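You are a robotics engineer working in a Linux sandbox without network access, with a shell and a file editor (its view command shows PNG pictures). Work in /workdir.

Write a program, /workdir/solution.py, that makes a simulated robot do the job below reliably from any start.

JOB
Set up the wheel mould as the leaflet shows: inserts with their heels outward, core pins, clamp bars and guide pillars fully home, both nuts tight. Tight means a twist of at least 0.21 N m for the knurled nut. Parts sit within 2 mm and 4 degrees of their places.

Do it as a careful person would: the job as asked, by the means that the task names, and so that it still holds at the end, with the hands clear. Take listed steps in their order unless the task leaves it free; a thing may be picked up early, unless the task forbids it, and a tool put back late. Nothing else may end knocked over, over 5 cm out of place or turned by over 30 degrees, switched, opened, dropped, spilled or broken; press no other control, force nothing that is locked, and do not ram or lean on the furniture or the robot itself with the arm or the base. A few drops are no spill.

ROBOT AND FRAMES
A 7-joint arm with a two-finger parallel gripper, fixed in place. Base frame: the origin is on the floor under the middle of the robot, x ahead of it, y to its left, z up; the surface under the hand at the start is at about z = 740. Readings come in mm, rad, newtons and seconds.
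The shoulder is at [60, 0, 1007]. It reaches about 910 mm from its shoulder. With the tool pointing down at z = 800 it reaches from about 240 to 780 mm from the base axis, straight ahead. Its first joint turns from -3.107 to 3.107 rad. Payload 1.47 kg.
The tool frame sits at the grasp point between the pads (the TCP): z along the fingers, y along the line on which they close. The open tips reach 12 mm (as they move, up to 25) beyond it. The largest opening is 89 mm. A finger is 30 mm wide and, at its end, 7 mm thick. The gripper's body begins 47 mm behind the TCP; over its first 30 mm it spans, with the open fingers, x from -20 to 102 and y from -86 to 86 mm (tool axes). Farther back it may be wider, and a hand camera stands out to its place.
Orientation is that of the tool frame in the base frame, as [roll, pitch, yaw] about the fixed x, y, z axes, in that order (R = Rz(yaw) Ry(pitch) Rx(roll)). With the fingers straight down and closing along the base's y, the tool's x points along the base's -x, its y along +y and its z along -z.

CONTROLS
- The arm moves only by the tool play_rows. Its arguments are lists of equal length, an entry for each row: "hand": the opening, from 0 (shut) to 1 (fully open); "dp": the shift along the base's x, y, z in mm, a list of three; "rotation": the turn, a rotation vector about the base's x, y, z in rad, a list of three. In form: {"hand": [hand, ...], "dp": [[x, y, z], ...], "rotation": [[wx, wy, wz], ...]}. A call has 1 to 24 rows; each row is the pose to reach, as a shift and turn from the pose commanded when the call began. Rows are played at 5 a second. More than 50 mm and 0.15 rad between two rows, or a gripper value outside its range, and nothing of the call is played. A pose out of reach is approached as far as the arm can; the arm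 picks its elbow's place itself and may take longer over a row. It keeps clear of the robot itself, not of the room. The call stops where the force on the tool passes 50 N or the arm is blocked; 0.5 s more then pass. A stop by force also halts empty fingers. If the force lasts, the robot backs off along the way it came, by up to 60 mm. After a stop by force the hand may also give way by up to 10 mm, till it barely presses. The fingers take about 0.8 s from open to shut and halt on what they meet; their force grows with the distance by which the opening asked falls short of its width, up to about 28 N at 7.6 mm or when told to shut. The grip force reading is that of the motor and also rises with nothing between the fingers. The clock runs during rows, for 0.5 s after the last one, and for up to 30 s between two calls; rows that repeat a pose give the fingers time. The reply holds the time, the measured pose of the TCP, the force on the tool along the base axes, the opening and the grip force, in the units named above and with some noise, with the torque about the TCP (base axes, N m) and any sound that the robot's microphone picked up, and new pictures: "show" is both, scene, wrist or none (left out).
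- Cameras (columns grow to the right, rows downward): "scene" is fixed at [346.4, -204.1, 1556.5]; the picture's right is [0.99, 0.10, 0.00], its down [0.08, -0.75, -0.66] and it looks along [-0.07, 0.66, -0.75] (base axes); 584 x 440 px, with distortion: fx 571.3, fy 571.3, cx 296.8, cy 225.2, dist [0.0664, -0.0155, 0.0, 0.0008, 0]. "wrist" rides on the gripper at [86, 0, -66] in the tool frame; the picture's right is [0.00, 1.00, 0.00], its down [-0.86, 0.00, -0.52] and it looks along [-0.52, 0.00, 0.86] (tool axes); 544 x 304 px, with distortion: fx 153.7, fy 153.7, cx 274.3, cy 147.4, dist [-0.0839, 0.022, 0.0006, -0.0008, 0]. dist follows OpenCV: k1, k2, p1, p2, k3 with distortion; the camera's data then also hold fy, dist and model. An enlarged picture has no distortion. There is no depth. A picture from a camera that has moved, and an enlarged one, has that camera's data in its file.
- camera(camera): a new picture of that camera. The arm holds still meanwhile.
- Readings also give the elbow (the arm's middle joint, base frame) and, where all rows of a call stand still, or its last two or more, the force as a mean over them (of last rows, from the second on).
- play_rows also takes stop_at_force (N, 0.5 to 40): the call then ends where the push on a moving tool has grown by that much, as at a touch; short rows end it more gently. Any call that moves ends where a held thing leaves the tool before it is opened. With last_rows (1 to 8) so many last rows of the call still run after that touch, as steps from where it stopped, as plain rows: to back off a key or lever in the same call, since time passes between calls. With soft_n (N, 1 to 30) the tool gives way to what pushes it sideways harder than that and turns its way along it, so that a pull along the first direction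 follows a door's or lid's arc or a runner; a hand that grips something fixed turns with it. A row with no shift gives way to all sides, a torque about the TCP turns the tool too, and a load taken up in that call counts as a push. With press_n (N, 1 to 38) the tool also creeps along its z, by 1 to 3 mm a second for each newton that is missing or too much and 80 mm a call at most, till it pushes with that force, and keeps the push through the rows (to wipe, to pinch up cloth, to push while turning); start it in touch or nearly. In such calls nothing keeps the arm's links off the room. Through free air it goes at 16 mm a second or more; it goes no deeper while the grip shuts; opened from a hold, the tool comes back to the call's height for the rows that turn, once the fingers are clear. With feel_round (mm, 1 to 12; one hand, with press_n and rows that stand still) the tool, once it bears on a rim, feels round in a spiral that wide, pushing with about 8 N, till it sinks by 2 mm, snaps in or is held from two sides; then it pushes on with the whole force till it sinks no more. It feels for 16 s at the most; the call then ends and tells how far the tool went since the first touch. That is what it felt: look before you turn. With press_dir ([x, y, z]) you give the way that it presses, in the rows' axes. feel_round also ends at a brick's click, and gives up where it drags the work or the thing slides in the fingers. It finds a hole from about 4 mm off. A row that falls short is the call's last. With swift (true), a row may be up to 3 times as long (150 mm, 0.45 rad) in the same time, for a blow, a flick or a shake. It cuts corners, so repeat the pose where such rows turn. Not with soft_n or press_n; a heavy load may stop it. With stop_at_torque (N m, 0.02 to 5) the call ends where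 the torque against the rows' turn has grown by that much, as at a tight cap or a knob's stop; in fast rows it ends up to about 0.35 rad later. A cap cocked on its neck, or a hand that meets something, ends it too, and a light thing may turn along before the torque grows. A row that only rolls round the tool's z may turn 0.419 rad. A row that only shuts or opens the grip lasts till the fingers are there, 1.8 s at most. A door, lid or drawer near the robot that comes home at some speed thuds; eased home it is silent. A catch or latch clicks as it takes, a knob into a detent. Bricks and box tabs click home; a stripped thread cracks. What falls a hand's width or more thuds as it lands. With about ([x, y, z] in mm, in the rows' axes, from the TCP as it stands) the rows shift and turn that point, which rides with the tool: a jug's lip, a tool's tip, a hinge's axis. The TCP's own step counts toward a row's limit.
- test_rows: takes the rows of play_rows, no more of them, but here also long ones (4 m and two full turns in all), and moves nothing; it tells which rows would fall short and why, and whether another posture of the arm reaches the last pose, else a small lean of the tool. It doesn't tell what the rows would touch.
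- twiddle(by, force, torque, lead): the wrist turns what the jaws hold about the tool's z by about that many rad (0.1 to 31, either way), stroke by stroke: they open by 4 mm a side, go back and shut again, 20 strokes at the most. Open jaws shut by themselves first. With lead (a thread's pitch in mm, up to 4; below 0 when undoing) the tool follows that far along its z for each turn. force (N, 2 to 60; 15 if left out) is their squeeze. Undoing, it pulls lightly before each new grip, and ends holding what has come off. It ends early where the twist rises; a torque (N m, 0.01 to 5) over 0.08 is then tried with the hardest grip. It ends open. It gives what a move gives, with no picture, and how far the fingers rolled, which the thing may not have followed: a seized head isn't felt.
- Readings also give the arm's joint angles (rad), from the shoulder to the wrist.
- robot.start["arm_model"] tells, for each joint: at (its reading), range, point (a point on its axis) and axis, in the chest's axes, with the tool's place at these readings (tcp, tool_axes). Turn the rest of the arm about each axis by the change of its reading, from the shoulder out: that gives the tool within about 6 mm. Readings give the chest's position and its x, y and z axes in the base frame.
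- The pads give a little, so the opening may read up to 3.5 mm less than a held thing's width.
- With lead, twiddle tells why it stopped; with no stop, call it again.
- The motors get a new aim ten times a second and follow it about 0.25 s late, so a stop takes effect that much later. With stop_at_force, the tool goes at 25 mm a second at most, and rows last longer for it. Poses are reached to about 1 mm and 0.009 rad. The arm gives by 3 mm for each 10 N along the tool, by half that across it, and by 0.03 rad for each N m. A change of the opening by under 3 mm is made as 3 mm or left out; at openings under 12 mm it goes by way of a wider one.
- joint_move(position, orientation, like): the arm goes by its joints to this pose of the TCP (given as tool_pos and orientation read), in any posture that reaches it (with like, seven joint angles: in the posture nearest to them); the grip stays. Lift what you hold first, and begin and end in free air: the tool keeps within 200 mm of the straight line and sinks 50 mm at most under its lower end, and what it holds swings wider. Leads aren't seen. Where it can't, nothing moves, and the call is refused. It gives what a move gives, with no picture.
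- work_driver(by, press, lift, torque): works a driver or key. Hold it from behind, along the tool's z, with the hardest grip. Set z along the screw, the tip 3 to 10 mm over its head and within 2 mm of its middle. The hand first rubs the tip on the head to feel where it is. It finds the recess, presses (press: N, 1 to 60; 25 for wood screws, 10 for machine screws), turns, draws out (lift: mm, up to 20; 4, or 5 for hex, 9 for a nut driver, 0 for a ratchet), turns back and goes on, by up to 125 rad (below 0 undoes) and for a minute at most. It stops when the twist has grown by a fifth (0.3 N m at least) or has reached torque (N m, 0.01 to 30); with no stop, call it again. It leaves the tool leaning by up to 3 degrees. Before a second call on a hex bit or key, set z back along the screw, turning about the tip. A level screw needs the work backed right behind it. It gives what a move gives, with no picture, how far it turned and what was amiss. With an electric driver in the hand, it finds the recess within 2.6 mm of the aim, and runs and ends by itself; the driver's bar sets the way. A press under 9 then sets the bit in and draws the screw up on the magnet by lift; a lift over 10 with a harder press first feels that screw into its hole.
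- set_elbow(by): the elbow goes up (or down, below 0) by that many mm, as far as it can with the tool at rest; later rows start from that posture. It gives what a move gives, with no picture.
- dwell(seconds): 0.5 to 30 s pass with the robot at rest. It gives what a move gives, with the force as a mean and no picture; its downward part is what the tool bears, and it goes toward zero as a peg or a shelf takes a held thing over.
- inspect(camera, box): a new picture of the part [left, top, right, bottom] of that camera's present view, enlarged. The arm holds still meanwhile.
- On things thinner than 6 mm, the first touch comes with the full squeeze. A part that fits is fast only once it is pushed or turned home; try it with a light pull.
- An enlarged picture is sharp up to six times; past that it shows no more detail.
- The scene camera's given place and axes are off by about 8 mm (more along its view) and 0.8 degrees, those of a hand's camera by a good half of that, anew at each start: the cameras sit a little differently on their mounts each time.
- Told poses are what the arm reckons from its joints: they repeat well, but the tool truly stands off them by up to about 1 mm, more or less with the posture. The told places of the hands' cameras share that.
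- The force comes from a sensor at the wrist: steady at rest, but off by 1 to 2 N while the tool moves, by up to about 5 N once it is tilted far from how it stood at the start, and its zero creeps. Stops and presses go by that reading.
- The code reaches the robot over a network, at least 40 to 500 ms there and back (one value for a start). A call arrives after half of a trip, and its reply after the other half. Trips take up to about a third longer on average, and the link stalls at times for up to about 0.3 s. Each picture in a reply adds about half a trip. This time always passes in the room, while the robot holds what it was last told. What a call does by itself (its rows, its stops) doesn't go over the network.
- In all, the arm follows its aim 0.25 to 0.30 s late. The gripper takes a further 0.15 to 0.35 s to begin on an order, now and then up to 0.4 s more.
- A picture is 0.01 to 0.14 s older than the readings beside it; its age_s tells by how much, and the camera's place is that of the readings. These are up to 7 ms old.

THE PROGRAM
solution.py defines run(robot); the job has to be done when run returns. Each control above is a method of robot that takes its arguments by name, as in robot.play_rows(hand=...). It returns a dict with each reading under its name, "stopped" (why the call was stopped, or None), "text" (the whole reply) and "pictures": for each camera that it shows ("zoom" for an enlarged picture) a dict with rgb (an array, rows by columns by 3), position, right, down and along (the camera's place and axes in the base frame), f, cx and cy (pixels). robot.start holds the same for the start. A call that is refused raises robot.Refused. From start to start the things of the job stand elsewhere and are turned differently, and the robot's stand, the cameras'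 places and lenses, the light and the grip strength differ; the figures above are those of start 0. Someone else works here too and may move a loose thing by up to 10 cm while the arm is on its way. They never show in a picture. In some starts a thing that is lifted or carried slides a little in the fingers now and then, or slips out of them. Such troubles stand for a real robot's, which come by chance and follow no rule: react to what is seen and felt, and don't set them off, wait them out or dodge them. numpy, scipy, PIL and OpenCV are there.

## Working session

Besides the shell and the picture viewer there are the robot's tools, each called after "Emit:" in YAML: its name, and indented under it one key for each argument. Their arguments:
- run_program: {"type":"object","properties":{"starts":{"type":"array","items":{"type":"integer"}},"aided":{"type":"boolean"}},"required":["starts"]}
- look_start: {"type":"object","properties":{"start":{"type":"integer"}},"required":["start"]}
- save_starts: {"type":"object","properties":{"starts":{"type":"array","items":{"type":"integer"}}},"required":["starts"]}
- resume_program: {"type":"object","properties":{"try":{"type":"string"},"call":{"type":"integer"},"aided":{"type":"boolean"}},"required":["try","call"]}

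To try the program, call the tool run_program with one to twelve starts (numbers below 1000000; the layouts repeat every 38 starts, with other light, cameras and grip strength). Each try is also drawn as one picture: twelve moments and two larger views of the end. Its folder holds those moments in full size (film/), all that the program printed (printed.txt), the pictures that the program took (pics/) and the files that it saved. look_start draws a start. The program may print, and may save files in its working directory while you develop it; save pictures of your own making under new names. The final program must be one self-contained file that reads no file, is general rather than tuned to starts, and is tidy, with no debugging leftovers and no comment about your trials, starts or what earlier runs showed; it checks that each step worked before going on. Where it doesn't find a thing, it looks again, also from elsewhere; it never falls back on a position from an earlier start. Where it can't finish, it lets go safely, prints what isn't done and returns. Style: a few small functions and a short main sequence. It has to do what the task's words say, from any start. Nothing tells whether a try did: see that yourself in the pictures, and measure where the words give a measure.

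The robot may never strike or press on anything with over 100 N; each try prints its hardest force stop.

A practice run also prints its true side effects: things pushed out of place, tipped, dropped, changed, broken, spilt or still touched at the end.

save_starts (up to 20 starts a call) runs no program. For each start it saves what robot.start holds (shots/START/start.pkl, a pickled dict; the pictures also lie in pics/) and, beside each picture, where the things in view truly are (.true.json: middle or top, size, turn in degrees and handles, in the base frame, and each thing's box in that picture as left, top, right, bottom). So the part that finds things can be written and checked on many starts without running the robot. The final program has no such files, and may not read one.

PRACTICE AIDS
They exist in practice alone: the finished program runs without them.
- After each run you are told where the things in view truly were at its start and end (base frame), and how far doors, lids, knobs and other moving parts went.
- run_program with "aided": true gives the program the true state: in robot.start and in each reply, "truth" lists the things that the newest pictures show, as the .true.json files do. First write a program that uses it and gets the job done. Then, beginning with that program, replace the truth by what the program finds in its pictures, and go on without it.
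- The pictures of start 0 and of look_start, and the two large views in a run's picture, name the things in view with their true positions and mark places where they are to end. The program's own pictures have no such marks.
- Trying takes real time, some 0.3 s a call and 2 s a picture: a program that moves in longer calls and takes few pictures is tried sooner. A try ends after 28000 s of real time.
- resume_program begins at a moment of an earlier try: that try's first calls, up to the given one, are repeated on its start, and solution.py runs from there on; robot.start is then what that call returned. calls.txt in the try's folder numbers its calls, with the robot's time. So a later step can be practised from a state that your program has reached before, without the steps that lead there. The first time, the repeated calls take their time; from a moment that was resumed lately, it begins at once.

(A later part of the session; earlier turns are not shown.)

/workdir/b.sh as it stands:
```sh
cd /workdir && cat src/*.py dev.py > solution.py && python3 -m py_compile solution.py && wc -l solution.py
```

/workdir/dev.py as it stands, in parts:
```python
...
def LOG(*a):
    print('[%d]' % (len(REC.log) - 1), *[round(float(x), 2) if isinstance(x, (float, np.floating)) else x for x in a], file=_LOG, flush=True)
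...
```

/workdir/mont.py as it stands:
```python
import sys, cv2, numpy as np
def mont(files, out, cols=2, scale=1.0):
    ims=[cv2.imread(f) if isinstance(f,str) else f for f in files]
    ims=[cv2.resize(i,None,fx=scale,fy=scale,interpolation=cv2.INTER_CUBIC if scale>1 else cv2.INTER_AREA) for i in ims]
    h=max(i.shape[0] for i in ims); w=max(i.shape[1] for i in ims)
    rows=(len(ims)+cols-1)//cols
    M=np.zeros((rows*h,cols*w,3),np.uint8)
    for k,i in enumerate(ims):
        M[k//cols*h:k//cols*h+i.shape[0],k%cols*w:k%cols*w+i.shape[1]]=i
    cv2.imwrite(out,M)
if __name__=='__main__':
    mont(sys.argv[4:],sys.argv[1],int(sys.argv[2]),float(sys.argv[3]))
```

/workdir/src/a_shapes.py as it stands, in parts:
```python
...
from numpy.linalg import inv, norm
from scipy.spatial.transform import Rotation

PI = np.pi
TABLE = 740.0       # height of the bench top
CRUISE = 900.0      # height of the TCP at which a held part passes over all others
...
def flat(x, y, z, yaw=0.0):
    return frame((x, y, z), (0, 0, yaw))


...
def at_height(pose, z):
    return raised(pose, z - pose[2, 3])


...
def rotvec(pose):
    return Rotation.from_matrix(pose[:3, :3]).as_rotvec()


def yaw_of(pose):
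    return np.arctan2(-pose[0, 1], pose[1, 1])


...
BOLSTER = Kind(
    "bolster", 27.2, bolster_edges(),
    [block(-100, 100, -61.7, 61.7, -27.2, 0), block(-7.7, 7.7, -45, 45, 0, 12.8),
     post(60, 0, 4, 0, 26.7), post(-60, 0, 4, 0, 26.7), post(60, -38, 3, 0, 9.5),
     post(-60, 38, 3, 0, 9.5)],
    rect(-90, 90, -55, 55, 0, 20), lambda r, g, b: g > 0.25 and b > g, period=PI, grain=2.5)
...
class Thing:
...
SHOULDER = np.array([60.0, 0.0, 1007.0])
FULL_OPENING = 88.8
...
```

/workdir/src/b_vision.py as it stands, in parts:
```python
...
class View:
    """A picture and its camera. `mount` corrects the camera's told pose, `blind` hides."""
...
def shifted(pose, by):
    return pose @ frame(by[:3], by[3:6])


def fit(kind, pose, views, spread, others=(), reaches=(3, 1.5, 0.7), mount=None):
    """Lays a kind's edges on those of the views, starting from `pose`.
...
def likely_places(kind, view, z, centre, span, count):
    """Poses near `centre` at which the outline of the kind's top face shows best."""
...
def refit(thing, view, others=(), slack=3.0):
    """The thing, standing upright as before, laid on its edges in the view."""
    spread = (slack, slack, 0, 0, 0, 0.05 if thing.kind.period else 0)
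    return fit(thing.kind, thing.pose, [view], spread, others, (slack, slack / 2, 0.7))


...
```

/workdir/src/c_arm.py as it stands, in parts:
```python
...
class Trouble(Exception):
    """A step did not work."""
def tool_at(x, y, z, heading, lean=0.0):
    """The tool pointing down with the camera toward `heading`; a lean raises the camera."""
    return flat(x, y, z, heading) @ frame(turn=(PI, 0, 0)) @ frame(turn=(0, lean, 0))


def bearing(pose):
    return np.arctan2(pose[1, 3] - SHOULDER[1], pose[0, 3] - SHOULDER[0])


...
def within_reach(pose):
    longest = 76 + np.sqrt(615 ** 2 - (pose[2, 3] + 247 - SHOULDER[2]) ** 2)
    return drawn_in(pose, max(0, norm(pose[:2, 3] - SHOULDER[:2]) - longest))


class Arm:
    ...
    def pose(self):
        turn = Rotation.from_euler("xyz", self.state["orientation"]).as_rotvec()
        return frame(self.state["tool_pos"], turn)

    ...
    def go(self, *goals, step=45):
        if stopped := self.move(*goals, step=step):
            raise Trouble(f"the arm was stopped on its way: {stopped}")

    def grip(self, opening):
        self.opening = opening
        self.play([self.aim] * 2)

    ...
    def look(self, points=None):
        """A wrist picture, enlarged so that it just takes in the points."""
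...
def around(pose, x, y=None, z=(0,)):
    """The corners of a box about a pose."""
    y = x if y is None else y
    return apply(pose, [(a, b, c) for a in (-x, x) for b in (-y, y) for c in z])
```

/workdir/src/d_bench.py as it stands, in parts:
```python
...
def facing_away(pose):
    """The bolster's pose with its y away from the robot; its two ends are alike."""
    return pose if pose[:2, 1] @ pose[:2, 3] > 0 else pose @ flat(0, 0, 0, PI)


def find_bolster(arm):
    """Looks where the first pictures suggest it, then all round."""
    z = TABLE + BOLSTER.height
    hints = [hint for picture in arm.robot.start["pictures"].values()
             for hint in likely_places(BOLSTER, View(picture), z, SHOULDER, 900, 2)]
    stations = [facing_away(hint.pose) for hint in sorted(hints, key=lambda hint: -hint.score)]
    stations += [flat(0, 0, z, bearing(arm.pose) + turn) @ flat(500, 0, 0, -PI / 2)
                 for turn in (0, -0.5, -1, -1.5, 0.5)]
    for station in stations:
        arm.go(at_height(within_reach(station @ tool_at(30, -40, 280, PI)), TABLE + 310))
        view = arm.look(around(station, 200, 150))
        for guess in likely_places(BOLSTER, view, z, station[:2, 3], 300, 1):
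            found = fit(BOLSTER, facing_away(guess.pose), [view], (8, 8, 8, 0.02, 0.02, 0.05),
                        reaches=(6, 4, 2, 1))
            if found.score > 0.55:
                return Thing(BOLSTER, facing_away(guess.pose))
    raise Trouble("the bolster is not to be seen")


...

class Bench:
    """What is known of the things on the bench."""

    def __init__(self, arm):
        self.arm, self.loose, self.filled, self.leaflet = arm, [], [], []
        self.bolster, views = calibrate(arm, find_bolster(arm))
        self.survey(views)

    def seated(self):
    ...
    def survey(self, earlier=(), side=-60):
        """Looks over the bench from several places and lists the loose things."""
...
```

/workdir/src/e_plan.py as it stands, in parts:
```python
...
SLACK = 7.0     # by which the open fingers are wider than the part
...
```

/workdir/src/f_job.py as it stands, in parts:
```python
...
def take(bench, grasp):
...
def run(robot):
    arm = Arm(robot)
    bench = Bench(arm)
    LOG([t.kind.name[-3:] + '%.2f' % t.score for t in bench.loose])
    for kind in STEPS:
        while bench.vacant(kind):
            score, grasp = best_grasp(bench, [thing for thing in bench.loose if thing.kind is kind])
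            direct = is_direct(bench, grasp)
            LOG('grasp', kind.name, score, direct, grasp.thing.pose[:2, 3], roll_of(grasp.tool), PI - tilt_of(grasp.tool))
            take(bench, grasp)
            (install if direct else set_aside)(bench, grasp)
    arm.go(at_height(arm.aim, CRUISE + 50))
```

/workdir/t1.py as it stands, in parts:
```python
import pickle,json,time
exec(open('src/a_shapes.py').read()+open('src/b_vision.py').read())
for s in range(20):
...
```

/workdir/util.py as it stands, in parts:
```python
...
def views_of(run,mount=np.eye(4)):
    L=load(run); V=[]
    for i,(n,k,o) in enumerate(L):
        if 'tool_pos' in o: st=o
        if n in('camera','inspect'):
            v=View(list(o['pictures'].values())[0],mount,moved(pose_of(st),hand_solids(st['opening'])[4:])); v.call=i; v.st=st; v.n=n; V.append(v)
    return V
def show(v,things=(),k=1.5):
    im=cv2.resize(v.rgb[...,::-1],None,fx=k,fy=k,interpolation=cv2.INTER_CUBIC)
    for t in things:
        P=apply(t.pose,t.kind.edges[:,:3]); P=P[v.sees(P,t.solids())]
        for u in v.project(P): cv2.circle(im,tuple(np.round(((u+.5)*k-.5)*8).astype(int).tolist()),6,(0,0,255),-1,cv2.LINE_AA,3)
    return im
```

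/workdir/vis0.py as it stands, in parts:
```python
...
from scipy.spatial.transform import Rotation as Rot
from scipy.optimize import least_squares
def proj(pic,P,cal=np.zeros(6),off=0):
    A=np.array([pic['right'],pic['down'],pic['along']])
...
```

Emit:
run_program:
  starts: [0,3]

```text
start 0: the program ran to its end; ended at 92 s after 41 calls; force stops 0; side effects: none; picture: runs/007_start0/film.png
truly, at the start (base frame, mm): cavity insert middle [216.0, 623.0, 753.0], turned -172.0 degrees; core pin middle [397.0, 193.0, 755.0], turned 119.0 degrees; cavity insert middle [179.0, 508.0, 753.0], turned 107.0 degrees; core pin middle [368.0, 271.0, 755.0], turned -170.0 degrees; cavity insert middle [135.0, 669.0, 753.0], turned -144.0 degrees; core pin middle [462.0, 200.0, 755.0], turned -81.0 degrees; cavity insert middle [59.0, 424.0, 753.0], turned 33.0 degrees; core pin middle [322.0, 164.0, 755.0], turned -140.0 degrees; clamp bar middle [125.0, 385.0, 746.0], turned 141.0 degrees; guide pillar middle [117.0, 471.0, 775.0], turned -82.0 degrees; clamp bar middle [231.0, 280.0, 746.0], turned 133.0 degrees; guide pillar middle [13.0, 466.0, 775.0], turned -10.0 degrees; knurled nut middle [283.0, 213.0, 747.0], turned 117.0 degrees; knurled nut middle [583.0, 284.0, 747.0], turned 136.0 degrees; mould bolster middle [323.0, 423.0, 767.0], turned -45.0 degrees; red tape gun middle [-125.0, 702.0, 769.0], turned -25.0 degrees
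truly, at the end (base frame, mm): cavity insert middle [216.0, 623.0, 753.0], turned -172.0 degrees; core pin middle [397.0, 193.0, 755.0], turned 119.0 degrees; cavity insert middle [179.0, 508.0, 753.0], turned 107.0 degrees; core pin middle [368.0, 271.0, 755.0], turned -170.0 degrees; cavity insert middle [135.0, 669.0, 753.0], turned -144.0 degrees; core pin middle [462.0, 200.0, 755.0], turned -81.0 degrees; cavity insert middle [59.0, 424.0, 753.0], turned 33.0 degrees; core pin middle [322.0, 164.0, 755.0], turned -140.0 degrees; clamp bar middle [125.0, 385.0, 746.0], turned 141.0 degrees; guide pillar middle [117.0, 471.0, 775.0], turned -82.0 degrees; clamp bar middle [231.0, 280.0, 746.0], turned 133.0 degrees; guide pillar middle [13.0, 466.0, 775.0], turned -10.0 degrees; knurled nut middle [283.0, 213.0, 747.0], turned 117.0 degrees; knurled nut middle [583.0, 284.0, 747.0], turned 136.0 degrees; mould bolster middle [323.0, 423.0, 767.0], turned -45.0 degrees; core pin holder middle [491.0, 301.0, 750.0], turned -45.0 degrees
 618, in __init__
    self.bolster, views = calibrate(arm, find_bolster(arm))
                          ~~~~~~~~~^^^^^^^^^^^^^^^^^^^^^^^^
  File "solution.py", line 610, in calibrate
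    raise Trouble("the views of the bolster do not agree")
<run_path>.Trouble: the views of the bolster do not agree

real 51 calls 42

start 3: the program ran to its end; ended at 82 s after 44 calls; force stops 0; side effects: none; picture: runs/007_start3/film.png
truly, at the start (base frame, mm): cavity insert middle [315.0, 377.0, 753.0], turned 75.0 degrees; core pin middle [427.0, -176.0, 755.0], turned 177.0 degrees; cavity insert middle [436.0, 224.0, 753.0], turned 39.0 degrees; core pin middle [599.0, 178.0, 755.0], turned 43.0 degrees; cavity insert middle [556.0, 299.0, 753.0], turned -13.0 degrees; core pin middle [361.0, -45.0, 755.0], turned -179.0 degrees; cavity insert middle [297.0, 231.0, 753.0], turned 34.0 degrees; core pin middle [607.0, -73.0, 755.0], turned -116.0 degrees; clamp bar middle [333.0, -124.0, 746.0], turned 72.0 degrees; guide pillar middle [263.0, 172.0, 775.0], turned -88.0 degrees; clamp bar middle [318.0, 100.0, 746.0], turned -118.0 degrees; guide pillar middle [411.0, 298.0, 775.0], turned -89.0 degrees; knurled nut middle [373.0, 16.0, 747.0], turned 145.0 degrees; knurled nut middle [418.0, -101.0, 747.0], turned 79.0 degrees; mould bolster middle [478.0, 70.0, 767.0], turned -90.0 degrees; core pin holder middle [510.0, -135.0, 750.0], turned -90.0 degrees
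truly, at the end (base frame, mm): cavity insert middle [315.0, 377.0, 753.0], turned 75.0 degrees; core pin middle [427.0, -176.0, 755.0], turned 177.0 degrees; cavity insert middle [436.0, 224.0, 753.0], turned 39.0 degrees; core pin middle [599.0, 178.0, 755.0], turned 43.0 degrees; cavity insert middle [556.0, 299.0, 753.0], turned -13.0 degrees; core pin middle [361.0, -45.0, 755.0], turned -179.0 degrees; cavity insert middle [359.0, 172.0, 753.0], turned 30.0 degrees; core pin middle [607.0, -73.0, 755.0], turned -116.0 degrees; clamp bar middle [333.0, -124.0, 746.0], turned 72.0 degrees; guide pillar middle [263.0, 172.0, 775.0], turned -88.0 degrees; clamp bar middle [318.0, 100.0, 746.0], turned -118.0 degrees; guide pillar middle [411.0, 298.0, 775.0], turned -89.0 degrees; knurled nut middle [373.0, 16.0, 747.0], turned 145.0 degrees; knurled nut middle [418.0, -101.0, 747.0], turned 79.0 degrees; mould bolster middle [478.0, 70.0, 767.0], turned -90.0 degrees; red tape gun middle [358.0, 584.0, 769.0], turned -70.0 degrees
2, in run
    take(bench, grasp)
    ~~~~^^^^^^^^^^^^^^
  File "solution.py", line 803, in take
    sight(bench, thing)
    ~~~~~^^^^^^^^^^^^^^
  File "solution.py", line 793, in sight
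    raise Trouble(f"the {thing.kind.name} is not where it was")
<run_path>.Trouble: the insert is not where it was

real 60 calls 45
```

```bash
cd /workdir && cat runs/007_start3/log.txt | head -5; cat > t7.py <<'EOF'
from util import *
V=views_of('007_start0'); ims=[]
g=likely_places(BOLSTER,V[0],767.2,(323,423),300,1)[0]; B=facing_away(g.pose); print(g.score,B[:3,3],np.degrees(yaw_of(B)))
t=fit(BOLSTER,B,V[1:6],(8,8,0,0,0,.05),reaches=(10,7,5,3,2,1,.7),mount=(5,5,5,.012,.012,.012)); m=inv(V[1].told)@V[1].pose
print(t.score,t.pose[:3,3],m[:3,3],rotvec(m))
for v in V[:6]: ims.append(show(v,[t],1)); print(v.st['tool_pos'],refit(t,v).score)
mont(ims,'v/a.png',3,1)
EOF
python3 t7.py
```

```text
[38] ['lar1.00', 'pin1.00', 'pin1.00', 'der1.00', 'ert0.97', 'ert0.97', 'nut0.97', 'ert0.96', 'bar0.96', 'ert0.95', 'lar0.95', 'pin0.91', 'pin0.89', 'nut0.87', 'bar0.87']
[38] grasp insert 17.91 True [296.65 228.83] -0.18 0.0
[44] Traceback (most recent call last):
  File "solution.py", line 905, in run
    try: _run(REC)
0.80417526 [308.  415.5 767.2] -45.762711864406796
0.388268156424581 [312.52 417.72 767.2 ] [-3.52  6.93 -4.04] [0.01 0.01 0.02]
[295.5, 358.3, 1049.8] 0.6353591160220995
[299.5, 368.0, 947.8] 0.7928176795580111
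[259.0, 467.9, 886.8] 0.8698224852071006
[264.6, 375.0, 917.5] 0.19613259668508287
[314.6, 453.5, 877.5] 0.10497237569060773
[264.1, 375.1, 896.9] 0.1878453038674033
```

View /workdir/v/a.png

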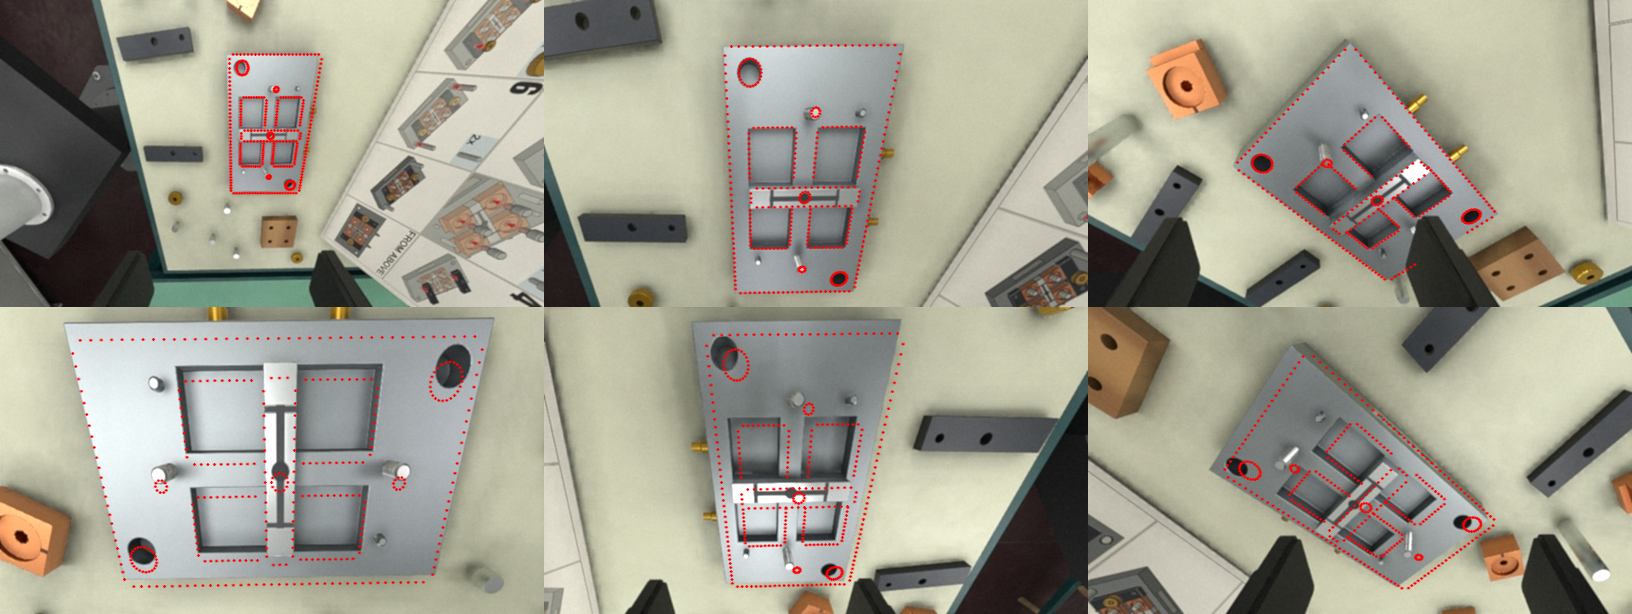

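```bash
cd /workdir && python3 - <<'EOF'
s=open('src/a_shapes.py').read()
s=s.replace("from scipy.spatial","from scipy.optimize import least_squares\nfrom scipy.spatial")
open('src/a_shapes.py','w').write(s)
s=open('src/d_bench.py').read()
a=s.index('def find_bolster'); b=s.index('class Bench')
s=s[:a]+'''def bolster_in(view, near, span):
    """The bolster as one view shows it, whatever the camera's error."""
    found = [fit(BOLSTER, facing_away(guess.pose), [view], (8, 8, 8, 0.02, 0.02, 0.05), reaches=(6, 4, 2, 1))
             for guess in likely_places(BOLSTER, view, TABLE + BOLSTER.height, near[:2, 3], span, 3)]
    return max(found, key=lambda thing: thing.score, default=Thing(BOLSTER, near, 0))


def find_bolster(arm):
    """Looks where the first pictures suggest it, then all round."""
    z = TABLE + BOLSTER.height
    hints = [hint for picture in arm.robot.start["pictures"].values()
             for hint in likely_places(BOLSTER, View(picture), z, SHOULDER, 900, 2)]
    stations = [facing_away(hint.pose) for hint in sorted(hints, key=lambda hint: -hint.score)]
    stations += [flat(0, 0, z, bearing(arm.pose) + turn) @ flat(500, 0, 0, -PI / 2)
                 for turn in (0, -0.5, -1, -1.5, 0.5)]
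    for station in stations:
        arm.go(within_reach(station @ tool_at(30, -40, 260, PI)))
        found = bolster_in(arm.look(around(station, 200, 150)), station, 300)
        if found.score > 0.55:
            return flat(*found.pose[:2, 3], z, yaw_of(found.pose))
    raise Trouble("the bolster is not to be seen")


def agree(views, home):
    """The bolster's pose and the camera's seat on the hand that suit all views."""
    spread = np.array([20, 20, 0, 0, 0, 0.1, 5, 5, 5, 0.012, 0.012, 0.012])
    seen = [inv(view.pose) @ bolster_in(view, home, 130).pose for view in views]

    def misses(x):
        corners = around(shifted(home, x * spread), 100, 60)
        return np.concatenate([x] + [(around(shifted(view.told, (x * spread)[6:]) @ pose, 100, 60) - corners).ravel()
                                     for view, pose in zip(views, seen)])

    x = least_squares(misses, np.zeros(12), loss="soft_l1").x * spread
    for view in views:
        view.pose = shifted(view.told, x[6:])
    return fit(BOLSTER, shifted(home, x), views, (8, 8, 0, 0, 0, 0.05), reaches=(3, 2, 1, 0.7), mount=spread[6:])


def calibrate(arm):
    """Finds the bolster, and the seat of the hand's camera from several views of it."""
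    for _ in range(3):
        views, home = [], find_bolster(arm)
        for x, y, z, heading in [(30, -40, 180, PI), (-70, 0, 120, 0.75 * PI), (0, -60, 150, PI / 2),
                                 (-20, 30, 110, 0), (0, -60, 130, -PI / 4)]:
            arm.go(within_reach(home @ tool_at(x, y, z, heading)))
            views.append(arm.look(around(home, 115, 75)))
        bolster = agree(views, home)
        if bolster.score > 0.72:
            arm.mount = inv(views[0].told) @ views[0].pose
            return bolster, views
    raise Trouble("the views of the bolster do not agree")


'''+s[b:]
s=s.replace("calibrate(arm, find_bolster(arm))","calibrate(arm)")
open('src/d_bench.py','w').write(s)
s=open('src/f_job.py').read()
s=s.replace('''            take(bench, grasp)
''','''            try:
                take(bench, grasp)
            except Trouble as trouble:
                LOG(trouble)
                fails += 1
                if fails > 3:
                    raise
                arm.grip(grasp.width + SLACK)
                arm.go(at_height(arm.aim, CRUISE))
                arm.grip(FULL_OPENING)
                bench.survey()
                continue
''').replace("    bench = Bench(arm)\n","    bench = Bench(arm)\n    fails = 0\n    LOG(bench.bolster.score, bench.bolster.pose[:2, 3], arm.mount[:3, 3], rotvec(arm.mount) * 1000)\n")
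open('src/f_job.py','w').write(s)
EOF
cat > t7.py <<'EOF'
from util import *
for run,i in [('007_start0',1),('007_start3',1)]+[(f'006_start{s}',0) for s in (1,4,5,7,8,13,17)]:
    V=views_of(run); t0=time.time()
    f=bolster_in(V[0],V[0].pose@flat(0,0,300),300); home=flat(*f.pose[:2,3],767.2,yaw_of(f.pose))
    t=agree(V[i:i+5],home); m=inv(V[1].told)@V[1].pose
    print(run,round(f.score,2),round(t.score,2),t.pose[:3,3],m[:3,3],rotvec(m)*1000,round(time.time()-t0))
EOF
OMP_NUM_THREADS=1 python3 t7.py; sh b.sh
```

```text
007_start0 0.94 0.88 [316.79 417.3  767.2 ] [ 0.52  5.15 -2.16] [-1.55 13.61  3.45] 1
007_start3 0.99 0.92 [471.37  69.5  767.2 ] [-2.89  2.57 -5.31] [-0.65 -2.06  0.37] 1
006_start1 0.93 0.86 [390.   417.88 767.2 ] [ 1.51 -2.79 -0.46] [ 5.95 -4.43  3.75] 1
006_start4 0.9 0.89 [282.44 523.03 767.2 ] [ 0.82 -3.8  -8.46] [-1.76 -8.93  0.94] 1
006_start5 0.96 0.91 [353.32 381.9  767.2 ] [ 1.5  -1.12 -3.94] [-8.8   4.09  3.21] 1
006_start7 0.92 0.86 [531.35 277.69 767.2 ] [1.1  3.31 5.1 ] [ 6.69  8.27 -9.48] 1
006_start8 0.92 0.92 [388.03 488.62 767.2 ] [-1.6   0.17 -2.09] [ 0.65 -2.86 -0.08] 1
006_start13 0.94 0.91 [247.45 488.28 767.2 ] [ 1.1   0.77 -5.8 ] [-0.17 -2.45 -0.97] 1
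006_start17 0.89 0.86 [317.43 559.04 767.2 ] [-3.21  0.76  2.11] [2.15 6.16 2.44] 1
943 solution.py
```

Emit:
run_program:
  starts: [0,3]

```text
start 0: the program ran to its end; ended at 276 s after 140 calls; force stops 0; side effects: md insert1 is still touched; picture: runs/008_start0/film.png
truly, at the start (base frame, mm): cavity insert middle [216.0, 623.0, 753.0], turned -172.0 degrees; core pin middle [397.0, 193.0, 755.0], turned 119.0 degrees; cavity insert middle [179.0, 508.0, 753.0], turned 107.0 degrees; core pin middle [368.0, 271.0, 755.0], turned -170.0 degrees; cavity insert middle [135.0, 669.0, 753.0], turned -144.0 degrees; core pin middle [462.0, 200.0, 755.0], turned -81.0 degrees; cavity insert middle [59.0, 424.0, 753.0], turned 33.0 degrees; core pin middle [322.0, 164.0, 755.0], turned -140.0 degrees; clamp bar middle [125.0, 385.0, 746.0], turned 141.0 degrees; guide pillar middle [117.0, 471.0, 775.0], turned -82.0 degrees; clamp bar middle [231.0, 280.0, 746.0], turned 133.0 degrees; guide pillar middle [13.0, 466.0, 775.0], turned -10.0 degrees; knurled nut middle [283.0, 213.0, 747.0], turned 117.0 degrees; knurled nut middle [583.0, 284.0, 747.0], turned 136.0 degrees; mould bolster middle [323.0, 423.0, 767.0], turned -45.0 degrees; red tape gun middle [-125.0, 702.0, 769.0], turned -25.0 degrees
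truly, at the end (base frame, mm): cavity insert middle [358.0, 416.0, 767.0], turned -45.0 degrees; core pin middle [397.0, 193.0, 755.0], turned 119.0 degrees; cavity insert middle [278.0, 419.0, 805.0], turned 135.0 degrees; core pin middle [368.0, 271.0, 755.0], turned -170.0 degrees; cavity insert middle [319.0, 377.0, 767.0], turned -45.0 degrees; core pin middle [462.0, 200.0, 755.0], turned -81.0 degrees; cavity insert middle [59.0, 424.0, 753.0], turned 33.0 degrees; core pin middle [322.0, 164.0, 755.0], turned -140.0 degrees; clamp bar middle [125.0, 385.0, 746.0], turned 141.0 degrees; guide pillar middle [117.0, 471.0, 775.0], turned -82.0 degrees; clamp bar middle [231.0, 280.0, 746.0], turned 133.0 degrees; guide pillar middle [13.0, 466.0, 775.0], turned -10.0 degrees; knurled nut middle [283.0, 213.0, 747.0], turned 117.0 degrees; knurled nut middle [583.0, 284.0, 747.0], turned 136.0 degrees; mould bolster middle [323.0, 423.0, 767.0], turned -45.0 degrees; core pin holder middle [491.0, 301.0, 750.0], turned -45.0 degrees
~^^^^^
  File "solution.py", line 915, in run
    (install if direct else set_aside)(bench, grasp)
    ~~~~~~~~~~~~~~~~~~~~~~~~~~~~~~~~~~^^^^^^^^^^^^^^
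  File "solution.py", line 864, in install
    raise Trouble("the bolster is not where it was")
<run_path>.Trouble: the bolster is not where it was

real 174 calls 141

start 3: the program ran to its end; ended at 832 s after 376 calls; force stops 0; side effects: none; picture: runs/008_start3/film.png
truly, at the start (base frame, mm): cavity insert middle [315.0, 377.0, 753.0], turned 75.0 degrees; core pin middle [427.0, -176.0, 755.0], turned 177.0 degrees; cavity insert middle [436.0, 224.0, 753.0], turned 39.0 degrees; core pin middle [599.0, 178.0, 755.0], turned 43.0 degrees; cavity insert middle [556.0, 299.0, 753.0], turned -13.0 degrees; core pin middle [361.0, -45.0, 755.0], turned -179.0 degrees; cavity insert middle [297.0, 231.0, 753.0], turned 34.0 degrees; core pin middle [607.0, -73.0, 755.0], turned -116.0 degrees; clamp bar middle [333.0, -124.0, 746.0], turned 72.0 degrees; guide pillar middle [263.0, 172.0, 775.0], turned -88.0 degrees; clamp bar middle [318.0, 100.0, 746.0], turned -118.0 degrees; guide pillar middle [411.0, 298.0, 775.0], turned -89.0 degrees; knurled nut middle [373.0, 16.0, 747.0], turned 145.0 degrees; knurled nut middle [418.0, -101.0, 747.0], turned 79.0 degrees; mould bolster middle [478.0, 70.0, 767.0], turned -90.0 degrees; core pin holder middle [510.0, -135.0, 750.0], turned -90.0 degrees
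truly, at the end (base frame, mm): cavity insert middle [497.0, 99.0, 767.0], turned 90.0 degrees; core pin middle [498.0, 44.0, 775.0], turned -92.0 degrees; cavity insert middle [443.0, 41.0, 767.0], turned -90.0 degrees; core pin middle [498.0, 96.0, 775.0], turned -18.0 degrees; cavity insert middle [497.0, 41.0, 767.0], turned -90.0 degrees; core pin middle [444.0, 96.0, 775.0], turned 150.0 degrees; cavity insert middle [443.0, 99.0, 767.0], turned 90.0 degrees; core pin middle [444.0, 44.0, 775.0], turned 4.0 degrees; clamp bar middle [470.0, 127.0, 774.0], turned 90.0 degrees; guide pillar middle [514.0, -15.0, 779.0], turned -89.0 degrees; clamp bar middle [470.0, 13.0, 774.0], turned -90.0 degrees; guide pillar middle [426.0, 155.0, 779.0], turned -60.0 degrees; knurled nut middle [470.0, 10.0, 787.0], turned -178.0 degrees; knurled nut middle [470.0, 130.0, 787.0], turned 145.0 degrees; mould bolster middle [478.0, 70.0, 767.0], turned -90.0 degrees; core pin holder middle [510.0, -135.0, 750.0], turned -90.0 degrees
real 503 calls 377
```

```bash
cd /workdir && cut -c1-420 runs/008_start3/log.txt; echo; cut -c1-200 runs/008_start0/log.txt | head -36
```

```text
[38] 0.93 [471.4   69.51] [-3.28  2.57 -5.32] [-0.73 -0.29  0.5 ]
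[38] ['lar1.00', 'pin1.00', 'pin1.00', 'der0.99', 'ert0.98', 'bar0.97', 'ert0.97', 'ert0.96', 'nut0.95', 'ert0.94', 'lar0.94', 'pin0.90', 'pin0.90', 'nut0.89', 'bar0.84']
[38] grasp insert 17.91 True [296.34 228.82] -0.18 0.0
[50] hand insert 0.92 [-0.74  0.26  0.06] tool [-0.74 -0.26 -0.07] [ 0.08 -0.28  0.15] 35.9
[51] bolster 0.61 [ 0.4  -0.45]
[53] bolster 0.57 [0.33 0.13]
[55] hand insert 0.93 [-0.62 -0.28 -0.  ] tool [-0.62  0.28 -0.  ] [ 0.1  -0.32  0.19] 35.9
[57] down stopped in row 14: the force on the tool changed by as much as was asked; the commanded pose now lies on the row's line, as far along as the tool got [  0.6   -0.33 -12.7 ] [0.0, -0.3, -2.5]
[58] STOP play_rows stopped in row 8: it sank and bears again, or is held from two sides; the commanded pose is now the measured one
[58] press True stopped in row 8: it sank and bears again, or is held from two sides; the commanded pose is now the measured one [ 0.31 -0.61  0.4 ] [0.0, 0.0, -2.3] time: 102.5
tool_pos: [443.5, 95.7, 794.1]
orientation: [-3.14, -0.007, 1.562]
contact_force: [0.0, 0.0, -2.3]
mean force: [-2.12, -0.97, 6.5]
torque: [0.05, -0.03, 0.01]
opening: 35.9
finger_force: 27.8
joint angles: [1.899, -0.883, -1.651, 2.424, -1.117, 1.019, -0.541]
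elbow: [183.1, -199.9, 1189.
[61] seated insert 1 0.94 [ 0.29 -0.18  0.09]
[61] grasp insert 17.83 True [315.71 374.9 ] 0.34 0.0
[74] hand insert 0.94 [-0.42 -0.29  0.17] tool [-0.42  0.29 -0.17] [-0.15 -0.06  0.24] 35.9
[75] bolster 0.65 [-0.72 -0.3 ]
[77] bolster 0.66 [0.76 0.18]
[79] hand insert 0.94 [-0.33 -0.26 -0.57] tool [-0.33  0.26  0.57] [ 0.11 -0.23  0.26] 35.9
[81] down stopped in row 14: the force on the tool changed by as much as was asked; the commanded pose now lies on the row's line, as far along as the tool got [  1.01   0.58 -13.1 ] [-0.1, -0.3, -2.6]
[82] STOP play_rows stopped in row 8: it sank and bears again, or is held from two sides; the commanded pose is now the measured one
[82] press True stopped in row 8: it sank and bears again, or is held from two sides; the commanded pose is now the measured one [ 0.5  -0.53  0.2 ] [-0.5, -0.6, -1.9] time: 133.8
tool_pos: [497.5, 95.2, 794.6]
orientation: [-3.14, -0.002, 1.567]
contact_force: [-0.5, -0.6, -1.9]
mean force: [-2.33, -2.04, 6.13]
torque: [0.05, -0.1, 0.01]
opening: 35.9
finger_force: 27.7
joint angles: [2.059, -0.895, -1.763, 2.234, -1.086, 1.044, -0.618]
elbow: [216.1, -182.9, 118
[85] seated insert 3 0.93 [ 0.4   0.11 -0.12]
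[85] grasp insert 17.61 True [554.36 298.62] -0.77 0.0
[98] hand insert 0.89 [-0.91  0.4  -0.44] tool [-0.91 -0.4   0.44] [-0.06 -0.73 -0.1 ] 35.9
[99] bolster 0.6 [-0.76  0.35]
[101] bolster 0.68 [-0.37 -0.09]
[103] hand insert 0.88 [-0.43  0.55  0.23] tool [-0.43 -0.55 -0.23] [ 0.09 -0.31 -0.05] 35.9
[105] down stopped in row 7: the force on the tool changed by as much as was asked; the commanded pose now lies on the row's line, as far along as the tool got [  0.6   -0.42 -25.  ] [-0.2, -0.5, -2.5]
[106] STOP play_rows stopped in row 8: it sank and bears again, or is held from two sides; the commanded pose is now the measured one
[106] press True stopped in row 8: it sank and bears again, or is held from two sides; the commanded pose is now the measured one [ 0.76  0.5  -0.1 ] [0.3, -0.5, -2.2] time: 167.1
tool_pos: [497.8, 42.8, 793.2]
orientation: [3.142, 0.0, -1.569]
contact_force: [0.3, -0.5, -2.2]
mean force: [-1.91, -1.15, 4.38]
torque: [0.08, 0.0, 0.01]
opening: 35.9
finger_force: 28.0
joint angles: [2.229, -0.384, -2.145, 2.33, -0.532, 0.667, 2.053]
elbow: [178.0, -81.3, 1268.0]
jo
[109] seated insert 0 0.93 [ 0.31 -0.21  0.59]
[109] grasp insert 14.71 True [434.51 223.24] 0.14 0.0
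[122] hand insert 0.92 [0.19 0.04 0.39] tool [ 0.19 -0.04 -0.38] [ 0.11 -0.46  0.34] 35.9
[123] bolster 0.62 [0.22 0.46]
[125] bolster 0.74 [-0.12 -0.04]
[127] hand insert 0.89 [-0.09 -0.05  0.47] tool [-0.09  0.05 -0.47] [ 0.35 -0.24  0.16] 35.9
[129] down stopped in row 21: the force on the tool changed by as much as was asked; the commanded pose now lies on the row's line, as far along as the tool got [-0.1   0.31 -0.1 ] [0.3, -0.7, -2.2]
[130] press False None [ 0.29 -0.19  0.6 ] [-7.5, -0.3, 16.0] 
[133] seated insert 2 0.94 [0.3  0.24 0.87]
[133] grasp core pin 17.97 True [600.87 177.52] -0.06 0.0
[146] hand core pin 1.0 [0.9  0.62 0.27] tool [ 1.03 -0.37 -0.27] [-0.55  0.18  0.  ] 14.1
[147] bolster 0.82 [ 0.48 -0.4 ]
[149] bolster 0.88 [-0.16 -0.22]
[151] hand core pin 1.0 [0.13 0.67 0.52] tool [ 0.3  -0.61 -0.52] [-0.54  0.21  0.  ] 14.1
[153] down None [-0.47  0.03  1.4 ] [-0.4, -0.3, 0.4]
[154] press False None [-0.4  -0.04  1.5 ] [-9.1, -0.9, 19.2] 
[157] seated core pin 3 1.0 [ 0.31 -0.67 -0.4 ]
[157] grasp core pin 17.96 True [ 428.25 -177.2 ] -0.08 0.0
[170] hand core pin 0.97 [0.14 0.22 0.18] tool [ 0.02 -0.26 -0.18] [-1.18  0.28 -0.  ] 14.1
[171] bolster 0.93 [-0.09  0.09]
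[173] bolster 0.88 [ 0.12 -0.1 ]
[175] hand core pin 0.93 [0.36 0.19 0.39] tool [ 0.22 -0.34 -0.39] [-1.22  0.41 -0.  ] 14.1
[177] down None [0.11 0.24 1.3 ] [-0.9, -0.6, 3.2]
[178] press False None [0.21 0.42 2.1 ] [-8.6, -4.1, 20.4] 
[181] seated core pin 0 0.97 [-0.06  0.36 -1.06]
[181] grasp core pin 17.94 True [362.41 -45.99] -0.11 0.0
[194] hand core pin 1.0 [ 0.66 -0.33  0.41] tool [ 0.72  0.15 -0.41] [-0.77  0.13 -0.  ] 14.1
[195] bolster 0.92 [-0.02  0.16]
[197] bolster 0.87 [-0.05  0.02]
[199] hand core pin 1.0 [0.71 0.1  0.15] tool [ 0.66 -0.27 -0.14] [-0.71  0.31 -0.  ] 14.1
[201] down None [0.15 0.35 1.3 ] [-0.7, -0.4, 1.6]
[202] press False None [ 0.22 -0.    1.7 ] [-9.1, -2.7, 19.7] 
[205] seated core pin 1 1.0 [-0.51 -0.53 -0.74]
[205] grasp core pin 17.54 True [608.31 -73.28] -0.91 0.0
[218] hand core pin 1.0 [-0.26 -0.15  0.55] tool [ 0.    0.3  -0.55] [-0.67  0.37  0.  ] 13.7
[219] bolster 0.9 [0.21 0.02]
[221] bolster 0.94 [ 0.1  -0.02]
[223] hand core pin 0.85 [ 0.18 -0.52  0.67] tool [ 0.54  0.11 -0.67] [-0.56  0.42  0.  ] 13.7
[225] down None [-0.44  0.07  1.5 ] [-0.1, -0.7, 0.5]
[226] press False None [-0.24  0.42  1.8 ] [-7.7, -2.1, 20.1] 
[229] seated core pin 2 1.0 [-0.37  0.93 -0.99]
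[229] grasp clamp bar 17.95 True [ 335.58 -119.62] 0.1 0.0
[242] hand clamp bar 0.9 [-0.02 -0.15  0.01] tool [ 0.15  0.02 -0.01] [-0.45  0.47 -0.12] 25.6
[243] bolster 0.67 [0.31 0.  ]
[245] bolster 0.6 [-0.44 -0.52]
[247] hand clamp bar 0.89 [ 0.6  -0.26  0.35] tool [ 0.27 -0.6  -0.35] [-0.24  0.59 -0.08] 25.6
[249] down None [ 0.16  0.05 -7.4 ] [-0.7, -0.4, -0.6]
[252] seated clamp bar 1 0.82 [ 0.38 -0.02 -0.56]
[252] grasp clamp bar 17.57 True [318.26  97.19] -0.86 0.0
[265] hand clamp bar 0.93 [-0.51  0.21  0.49] tool [ 0.21 -0.51 -0.49] [ 0.18  0.54 -0.13] 25.6
[266] bolster 0.62 [-0.17  0.72]
[268] bolster 0.67 [-0.22 -0.46]
[270] hand clamp bar 0.97 [-0.29  0.32  0.41] tool [ 0.32 -0.29 -0.41] [ 0.07  0.58 -0.1 ] 25.6
[272] down stopped in row 14: the force on the tool changed by as much as was asked; the commanded pose now lies on the row's line, as far along as the tool got [  0.23  -0.03 -12.2 ] [-0.3, -0.7, -2.3]
[275] seated clamp bar 0 0.72 [ 0.41 -0.09 -0.7 ]
[275] grasp knurled nut 17.99 True [ 418.84 -101.8 ] 0.01 0.0
[288] hand knurled nut 0.97 [-1.1   0.28 -1.07] tool [-1.14  0.01  1.07] [0.01 0.68 0.01] 27.9
[289] bolster 0.84 [0.42 0.16]
[291] bolster 0.8 [0.43 0.11]
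[293] hand knurled nut 0.97 [-1.16 -0.34 -0.78] tool [-1.03  0.62  0.78] [-0.06  0.36  0.  ] 27.9
[295] down stopped in row 8: the force on the tool changed by as much as was asked; the commanded pose now lies on the row's line, as far along as the tool got [-0.12 -0.41 -7.7 ] [-0.5, -0.7, 0.0]
[296] time: 484.2
tool_pos: [471.3, 130.1, 814.5]
orientation: [-3.135, -0.002, -3.063]
contact_force: [-0.2, -0.7, -0.2]
mean force: [-0.37, -0.63, -0.24]
torque: [0.1, -0.05, -0.01]
opening: 42.0
finger_force: 0.2
joint angles: [1.433, 0.307, -1.121, 2.358, 0.426, 0.696, 3.06]
elbow: [122.0, 103.1, 1278.7]
chest position: [0.1, -0.0, 1007.1]
chest axes: [[1.0, 0.0, 0.0], [0.0, 1.0, 0.0], [0.0, 0.0, 1.0]]
fingers rolled: 20.071
strokes: 7 [ 1.07 -0.23 -5.2 ]
[297] time: 549.3
tool_pos: [470.8, 129.4, 812.5]
orientation: [3.14, -0.002, -3.069]
contact_force: [-0.3, -0.6, -0.2]
mean force: [-0.3, -0.66, -0.27]
torque: [0.1, -0.06, 0.0]
opening: 42.0
finger_force: 0.1
joint angles: [1.408, 0.295, -1.096, 2.363, 0.426, 0.686, 3.06]
elbow: [124.0, 99.0, 1279.8]
chest position: [0.1, -0.0, 1007.1]
chest axes: [[1.0, 0.0, 0.0], [0.0, 1.0, 0.0], [0.0, 0.0, 1.0]]
fingers rolled: 15.708
strokes: 6 [ 0.26 -0.54 -3.2 ]
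[298] STOP twiddle the twist at the wrist rose to the torque asked for
[298] time: 576.5
tool_pos: [471.2, 129.4, 812.0]
orientation: [-3.14, 0.0, -1.916]
contact_force: [-0.5, -0.5, -0.3]
mean force: [-0.55, -0.48, -0.28]
torque: [0.07, -0.11, 0.01]
opening: 41.2
finger_force: 0.1
joint angles: [0.991, 0.171, -0.681, 2.377, 0.182, 0.635, 2.087]
elbow: [137.0, 57.2, 1289.0]
chest position: [0.1, -0.0, 1007.1]
chest axes: [[1.0, 0.0, 0.0], [0.0, 1.0, 0.0], [0.0, 0.0, 1.0]]
fingers rolled: 2.758
strokes: 3
stopped: the twist at the wrist rose to the torque asked for [ 0.37 -0.16 -2.7 ]
[301] seated knurled nut 1 1.0 [ 2.18 -0.7  -1.3 ]
[301] grasp knurled nut 17.97 True [373.71  17.11] -0.05 0.0
[314] hand knurled nut 0.93 [-0.83 -0.16 -0.76] tool [-0.83  0.16  0.76] [-0.34  0.43 -0.  ] 26.8
[315] bolster 0.98 [-0.7   0.02]
[317] bolster 0.93 [ 0.34 -0.46]
[319] hand knurled nut 0.92 [-1.11 -0.44 -0.77] tool [-1.11  0.44  0.76] [-0.38  0.5  -0.  ] 26.8
[321] down stopped in row 8: the force on the tool changed by as much as was asked; the commanded pose now lies on the row's line, as far along as the tool got [-0.14  0.05 -7.6 ] [-0.6, -0.3, 0.0]
[322] time: 670.6
tool_pos: [471.3, 9.5, 814.7]
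orientation: [-3.135, 0.016, -2.633]
contact_force: [-0.6, -0.6, -0.3]
mean force: [-0.53, -0.57, -0.33]
torque: [0.08, -0.12, 0.01]
opening: 40.9
finger_force: 0.1
joint angles: [2.044, -0.148, -2.035, 2.461, -0.23, 0.611, 2.826]
elbow: [132.2, -37.9, 1292.9]
chest position: [0.1, -0.0, 1007.1]
chest axes: [[1.0, 0.0, 0.0], [0.0, 1.0, 0.0], [0.0, 0.0, 1.0]]
fingers rolled: 19.373
strokes: 7 [ 1.05  0.51 -5.5 ]
[323] time: 733.0
tool_pos: [470.3, 9.1, 811.3]
orientation: [-3.131, 0.0, -2.472]
contact_force: [-0.9, -0.4, -0.2]
mean force: [-0.88, -0.35, -0.14]
torque: [0.04, -0.16, 0.01]
opening: 40.9
finger_force: 0.1
joint angles: [2.033, -0.178, -2.025, 2.454, -0.291, 0.623, 2.71]
elbow: [135.9, -46.0, 1291.0]
chest position: [0.1, -0.0, 1007.1]
chest axes: [[1.0, 0.0, 0.0], [0.0, 1.0, 0.0], [0.0, 0.0, 1.0]]
fingers rolled: 15.533
strokes: 6 [ 0.2  -0.15 -2.1 ]
[324] STOP twiddle the twist at the wrist rose to the torque asked for
[324] time: 760.2
tool_pos: [471.0, 10.0, 810.3]
orientation: [-3.138, -0.003, -1.838]
contact_force: [-0.7, -0.3, -0.2]
mean force: [-0.74, -0.61, -0.24]
torque: [0.03, -0.13, 0.01]
opening: 40.9
finger_force: 0.0
joint angles: [1.925, -0.253, -1.918, 2.442, -0.407, 0.649, 2.162]
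elbow: [138.0, -68.0, 1286.1]
chest position: [0.1, -0.0, 1007.1]
chest axes: [[1.0, 0.0, 0.0], [0.0, 1.0, 0.0], [0.0, 0.0, 1.0]]
fingers rolled: 2.653
strokes: 3
stopped: the twist at the wrist rose to the torque asked for [ 1.32  0.   -1.1 ]
[327] seated knurled nut 0 0.96 [-1.45  1.18 -1.4 ]
[327] grasp guide pillar 17.96 True [412.86 298.05] 0.08 0.0
[340] hand guide pillar 1.0 [ 0.06 -2.11 -1.36] tool [-1.45  1.54  1.36] [ 0.56  0.46 -0.  ] 16.0
[341] bolster 0.78 [-0.16  0.16]
[343] bolster 0.74 [-0.04  0.16]
[345] hand guide pillar 1.0 [-0.2  -1.57 -1.17] tool [-1.25  0.97  1.17] [ 0.65  0.47 -0.  ] 16.0
[347] down stopped in row 19: the force on the tool changed by as much as was asked; the commanded pose now lies on the row's line, as far along as the tool got [-0.47 -0.47 -1.  ] [-2.4, -0.6, 0.2]
[348] press False None [ 0.57 -0.45 -0.3 ] [-8.4, -4.8, 18.7] 
[351] seated guide pillar 1 1.0 [-2.07  0.86 -1.32]
[351] grasp guide pillar 17.96 True [264.3  171.81] 0.09 0.0
[364] hand guide pillar 0.97 [-0.54 -1.57 -0.75] tool [-1.49  0.73  0.75] [ 0.4   0.96 -0.  ] 16.0
[365] bolster 0.87 [0.2 0.1]
[367] bolster 0.88 [-0.06 -0.52]
[369] hand guide pillar 0.97 [-0.17 -1.37 -1.  ] tool [-1.09  0.85  1.  ] [ 0.49  0.94 -0.  ] 16.0
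[371] down stopped in row 19: the force on the tool changed by as much as was asked; the commanded pose now lies on the row's line, as far along as the tool got [ 0.23  0.   -0.7 ] [-1.0, -0.5, 0.3]
[372] press False None [ 0.87  0.07 -0.5 ] [-8.0, -1.0, 19.2] 
[375] seated guide pillar 0 0.9 [ 1.67 -1.24 -1.65]

[38] 0.89 [316.77 417.35] [ 0.79  5.14 -2.27] [-1.52 12.4   2.85]
[38] ['pin1.00', 'pin1.00', 'ert1.00', 'ert0.99', 'der0.99', 'lar0.97', 'ert0.94', 'nut0.92', 'ert0.91', 'pin0.90', 'lar0.86', 'pin0.85', 'bar0.81', 'bar0.76', 'nut0.74']
[38] grasp insert 17.58 True [136.64 670.66] -0.84 0.0
[50] hand insert 0.93 [-0.26  0.69  0.08] tool [ 0.26  0.69 -0.09] [0.06 0.32 0.  ] 36.0
[51] bolster 0.78 [-0.09  0.04]
[53] bolster 0.75 [0.61 0.12]
[55] hand insert 0.93 [-0.11 -0.01  0.06] tool [ 0.11 -0.01 -0.06] [-0.14  0.51 -0.05] 36.0
[57] down stopped in row 8: the force on the tool changed by as much as was asked; the commanded pose now lies on the row's line, as far along as the tool got [ -0.27   0.   -24.  ] [0.3, 0.0, -2.6]
[58] press True None [-0.65 -0.05  1.1 ] [0.8, 2.4, 5.2] time: 121.2
tool_pos: [317.2, 379.0, 793.4]
orientation: [-3.138, -0.003, 2.353]
contact_force: [0.8, 2.4, 5.2]
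mean force: [0.58, 0.02, 4.9]
torque: [-0.03, 0.18, -0.01]
opening: 36.0
finger_force: 27.4
joint angles: [1.641, 0.323, -0.665, 2.272, 0.34, 0.644, -1.627]
elbow: [82.9, 133.9, 1271.9]
jo
[61] seated insert 2 0.96 [-0.25 -0.39  0.42]
[61] grasp insert 17.41 True [216.87 623.46] -1.19 0.0
[74] hand insert 0.91 [-1.23  0.57 -0.15] tool [1.23 0.56 0.14] [0.1  0.39 0.11] 36.0
[75] bolster 0.76 [-0.46 -0.04]
[77] bolster 0.76 [ 0.06 -0.05]
[79] hand insert 0.97 [-1.15  0.39 -0.27] tool [1.15 0.39 0.26] [0.12 0.53 0.1 ] 36.0
[81] down stopped in row 7: the force on the tool changed by as much as was asked; the commanded pose now lies on the row's line, as far along as the tool got [  0.19   0.14 -26.1 ] [0.0, 0.2, -2.4]
[82] STOP play_rows stopped in row 8: it sank and bears again, or is held from two sides; the commanded pose is now the measured one
[82] press True stopped in row 8: it sank and bears again, or is held from two sides; the commanded pose is now the measured one [-1.04  0.03  0.8 ] [0.6, -0.1, -2.0] time: 158.6
tool_pos: [355.3, 417.5, 793.7]
orientation: [-3.14, 0.007, 2.358]
contact_force: [0.6, -0.1, -2.0]
mean force: [0.15, -0.96, 4.63]
torque: [-0.05, 0.03, -0.01]
opening: 36.0
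finger_force: 28.0
joint angles: [1.468, 0.45, -0.531, 2.061, 0.332, 0.717, -1.63]
```

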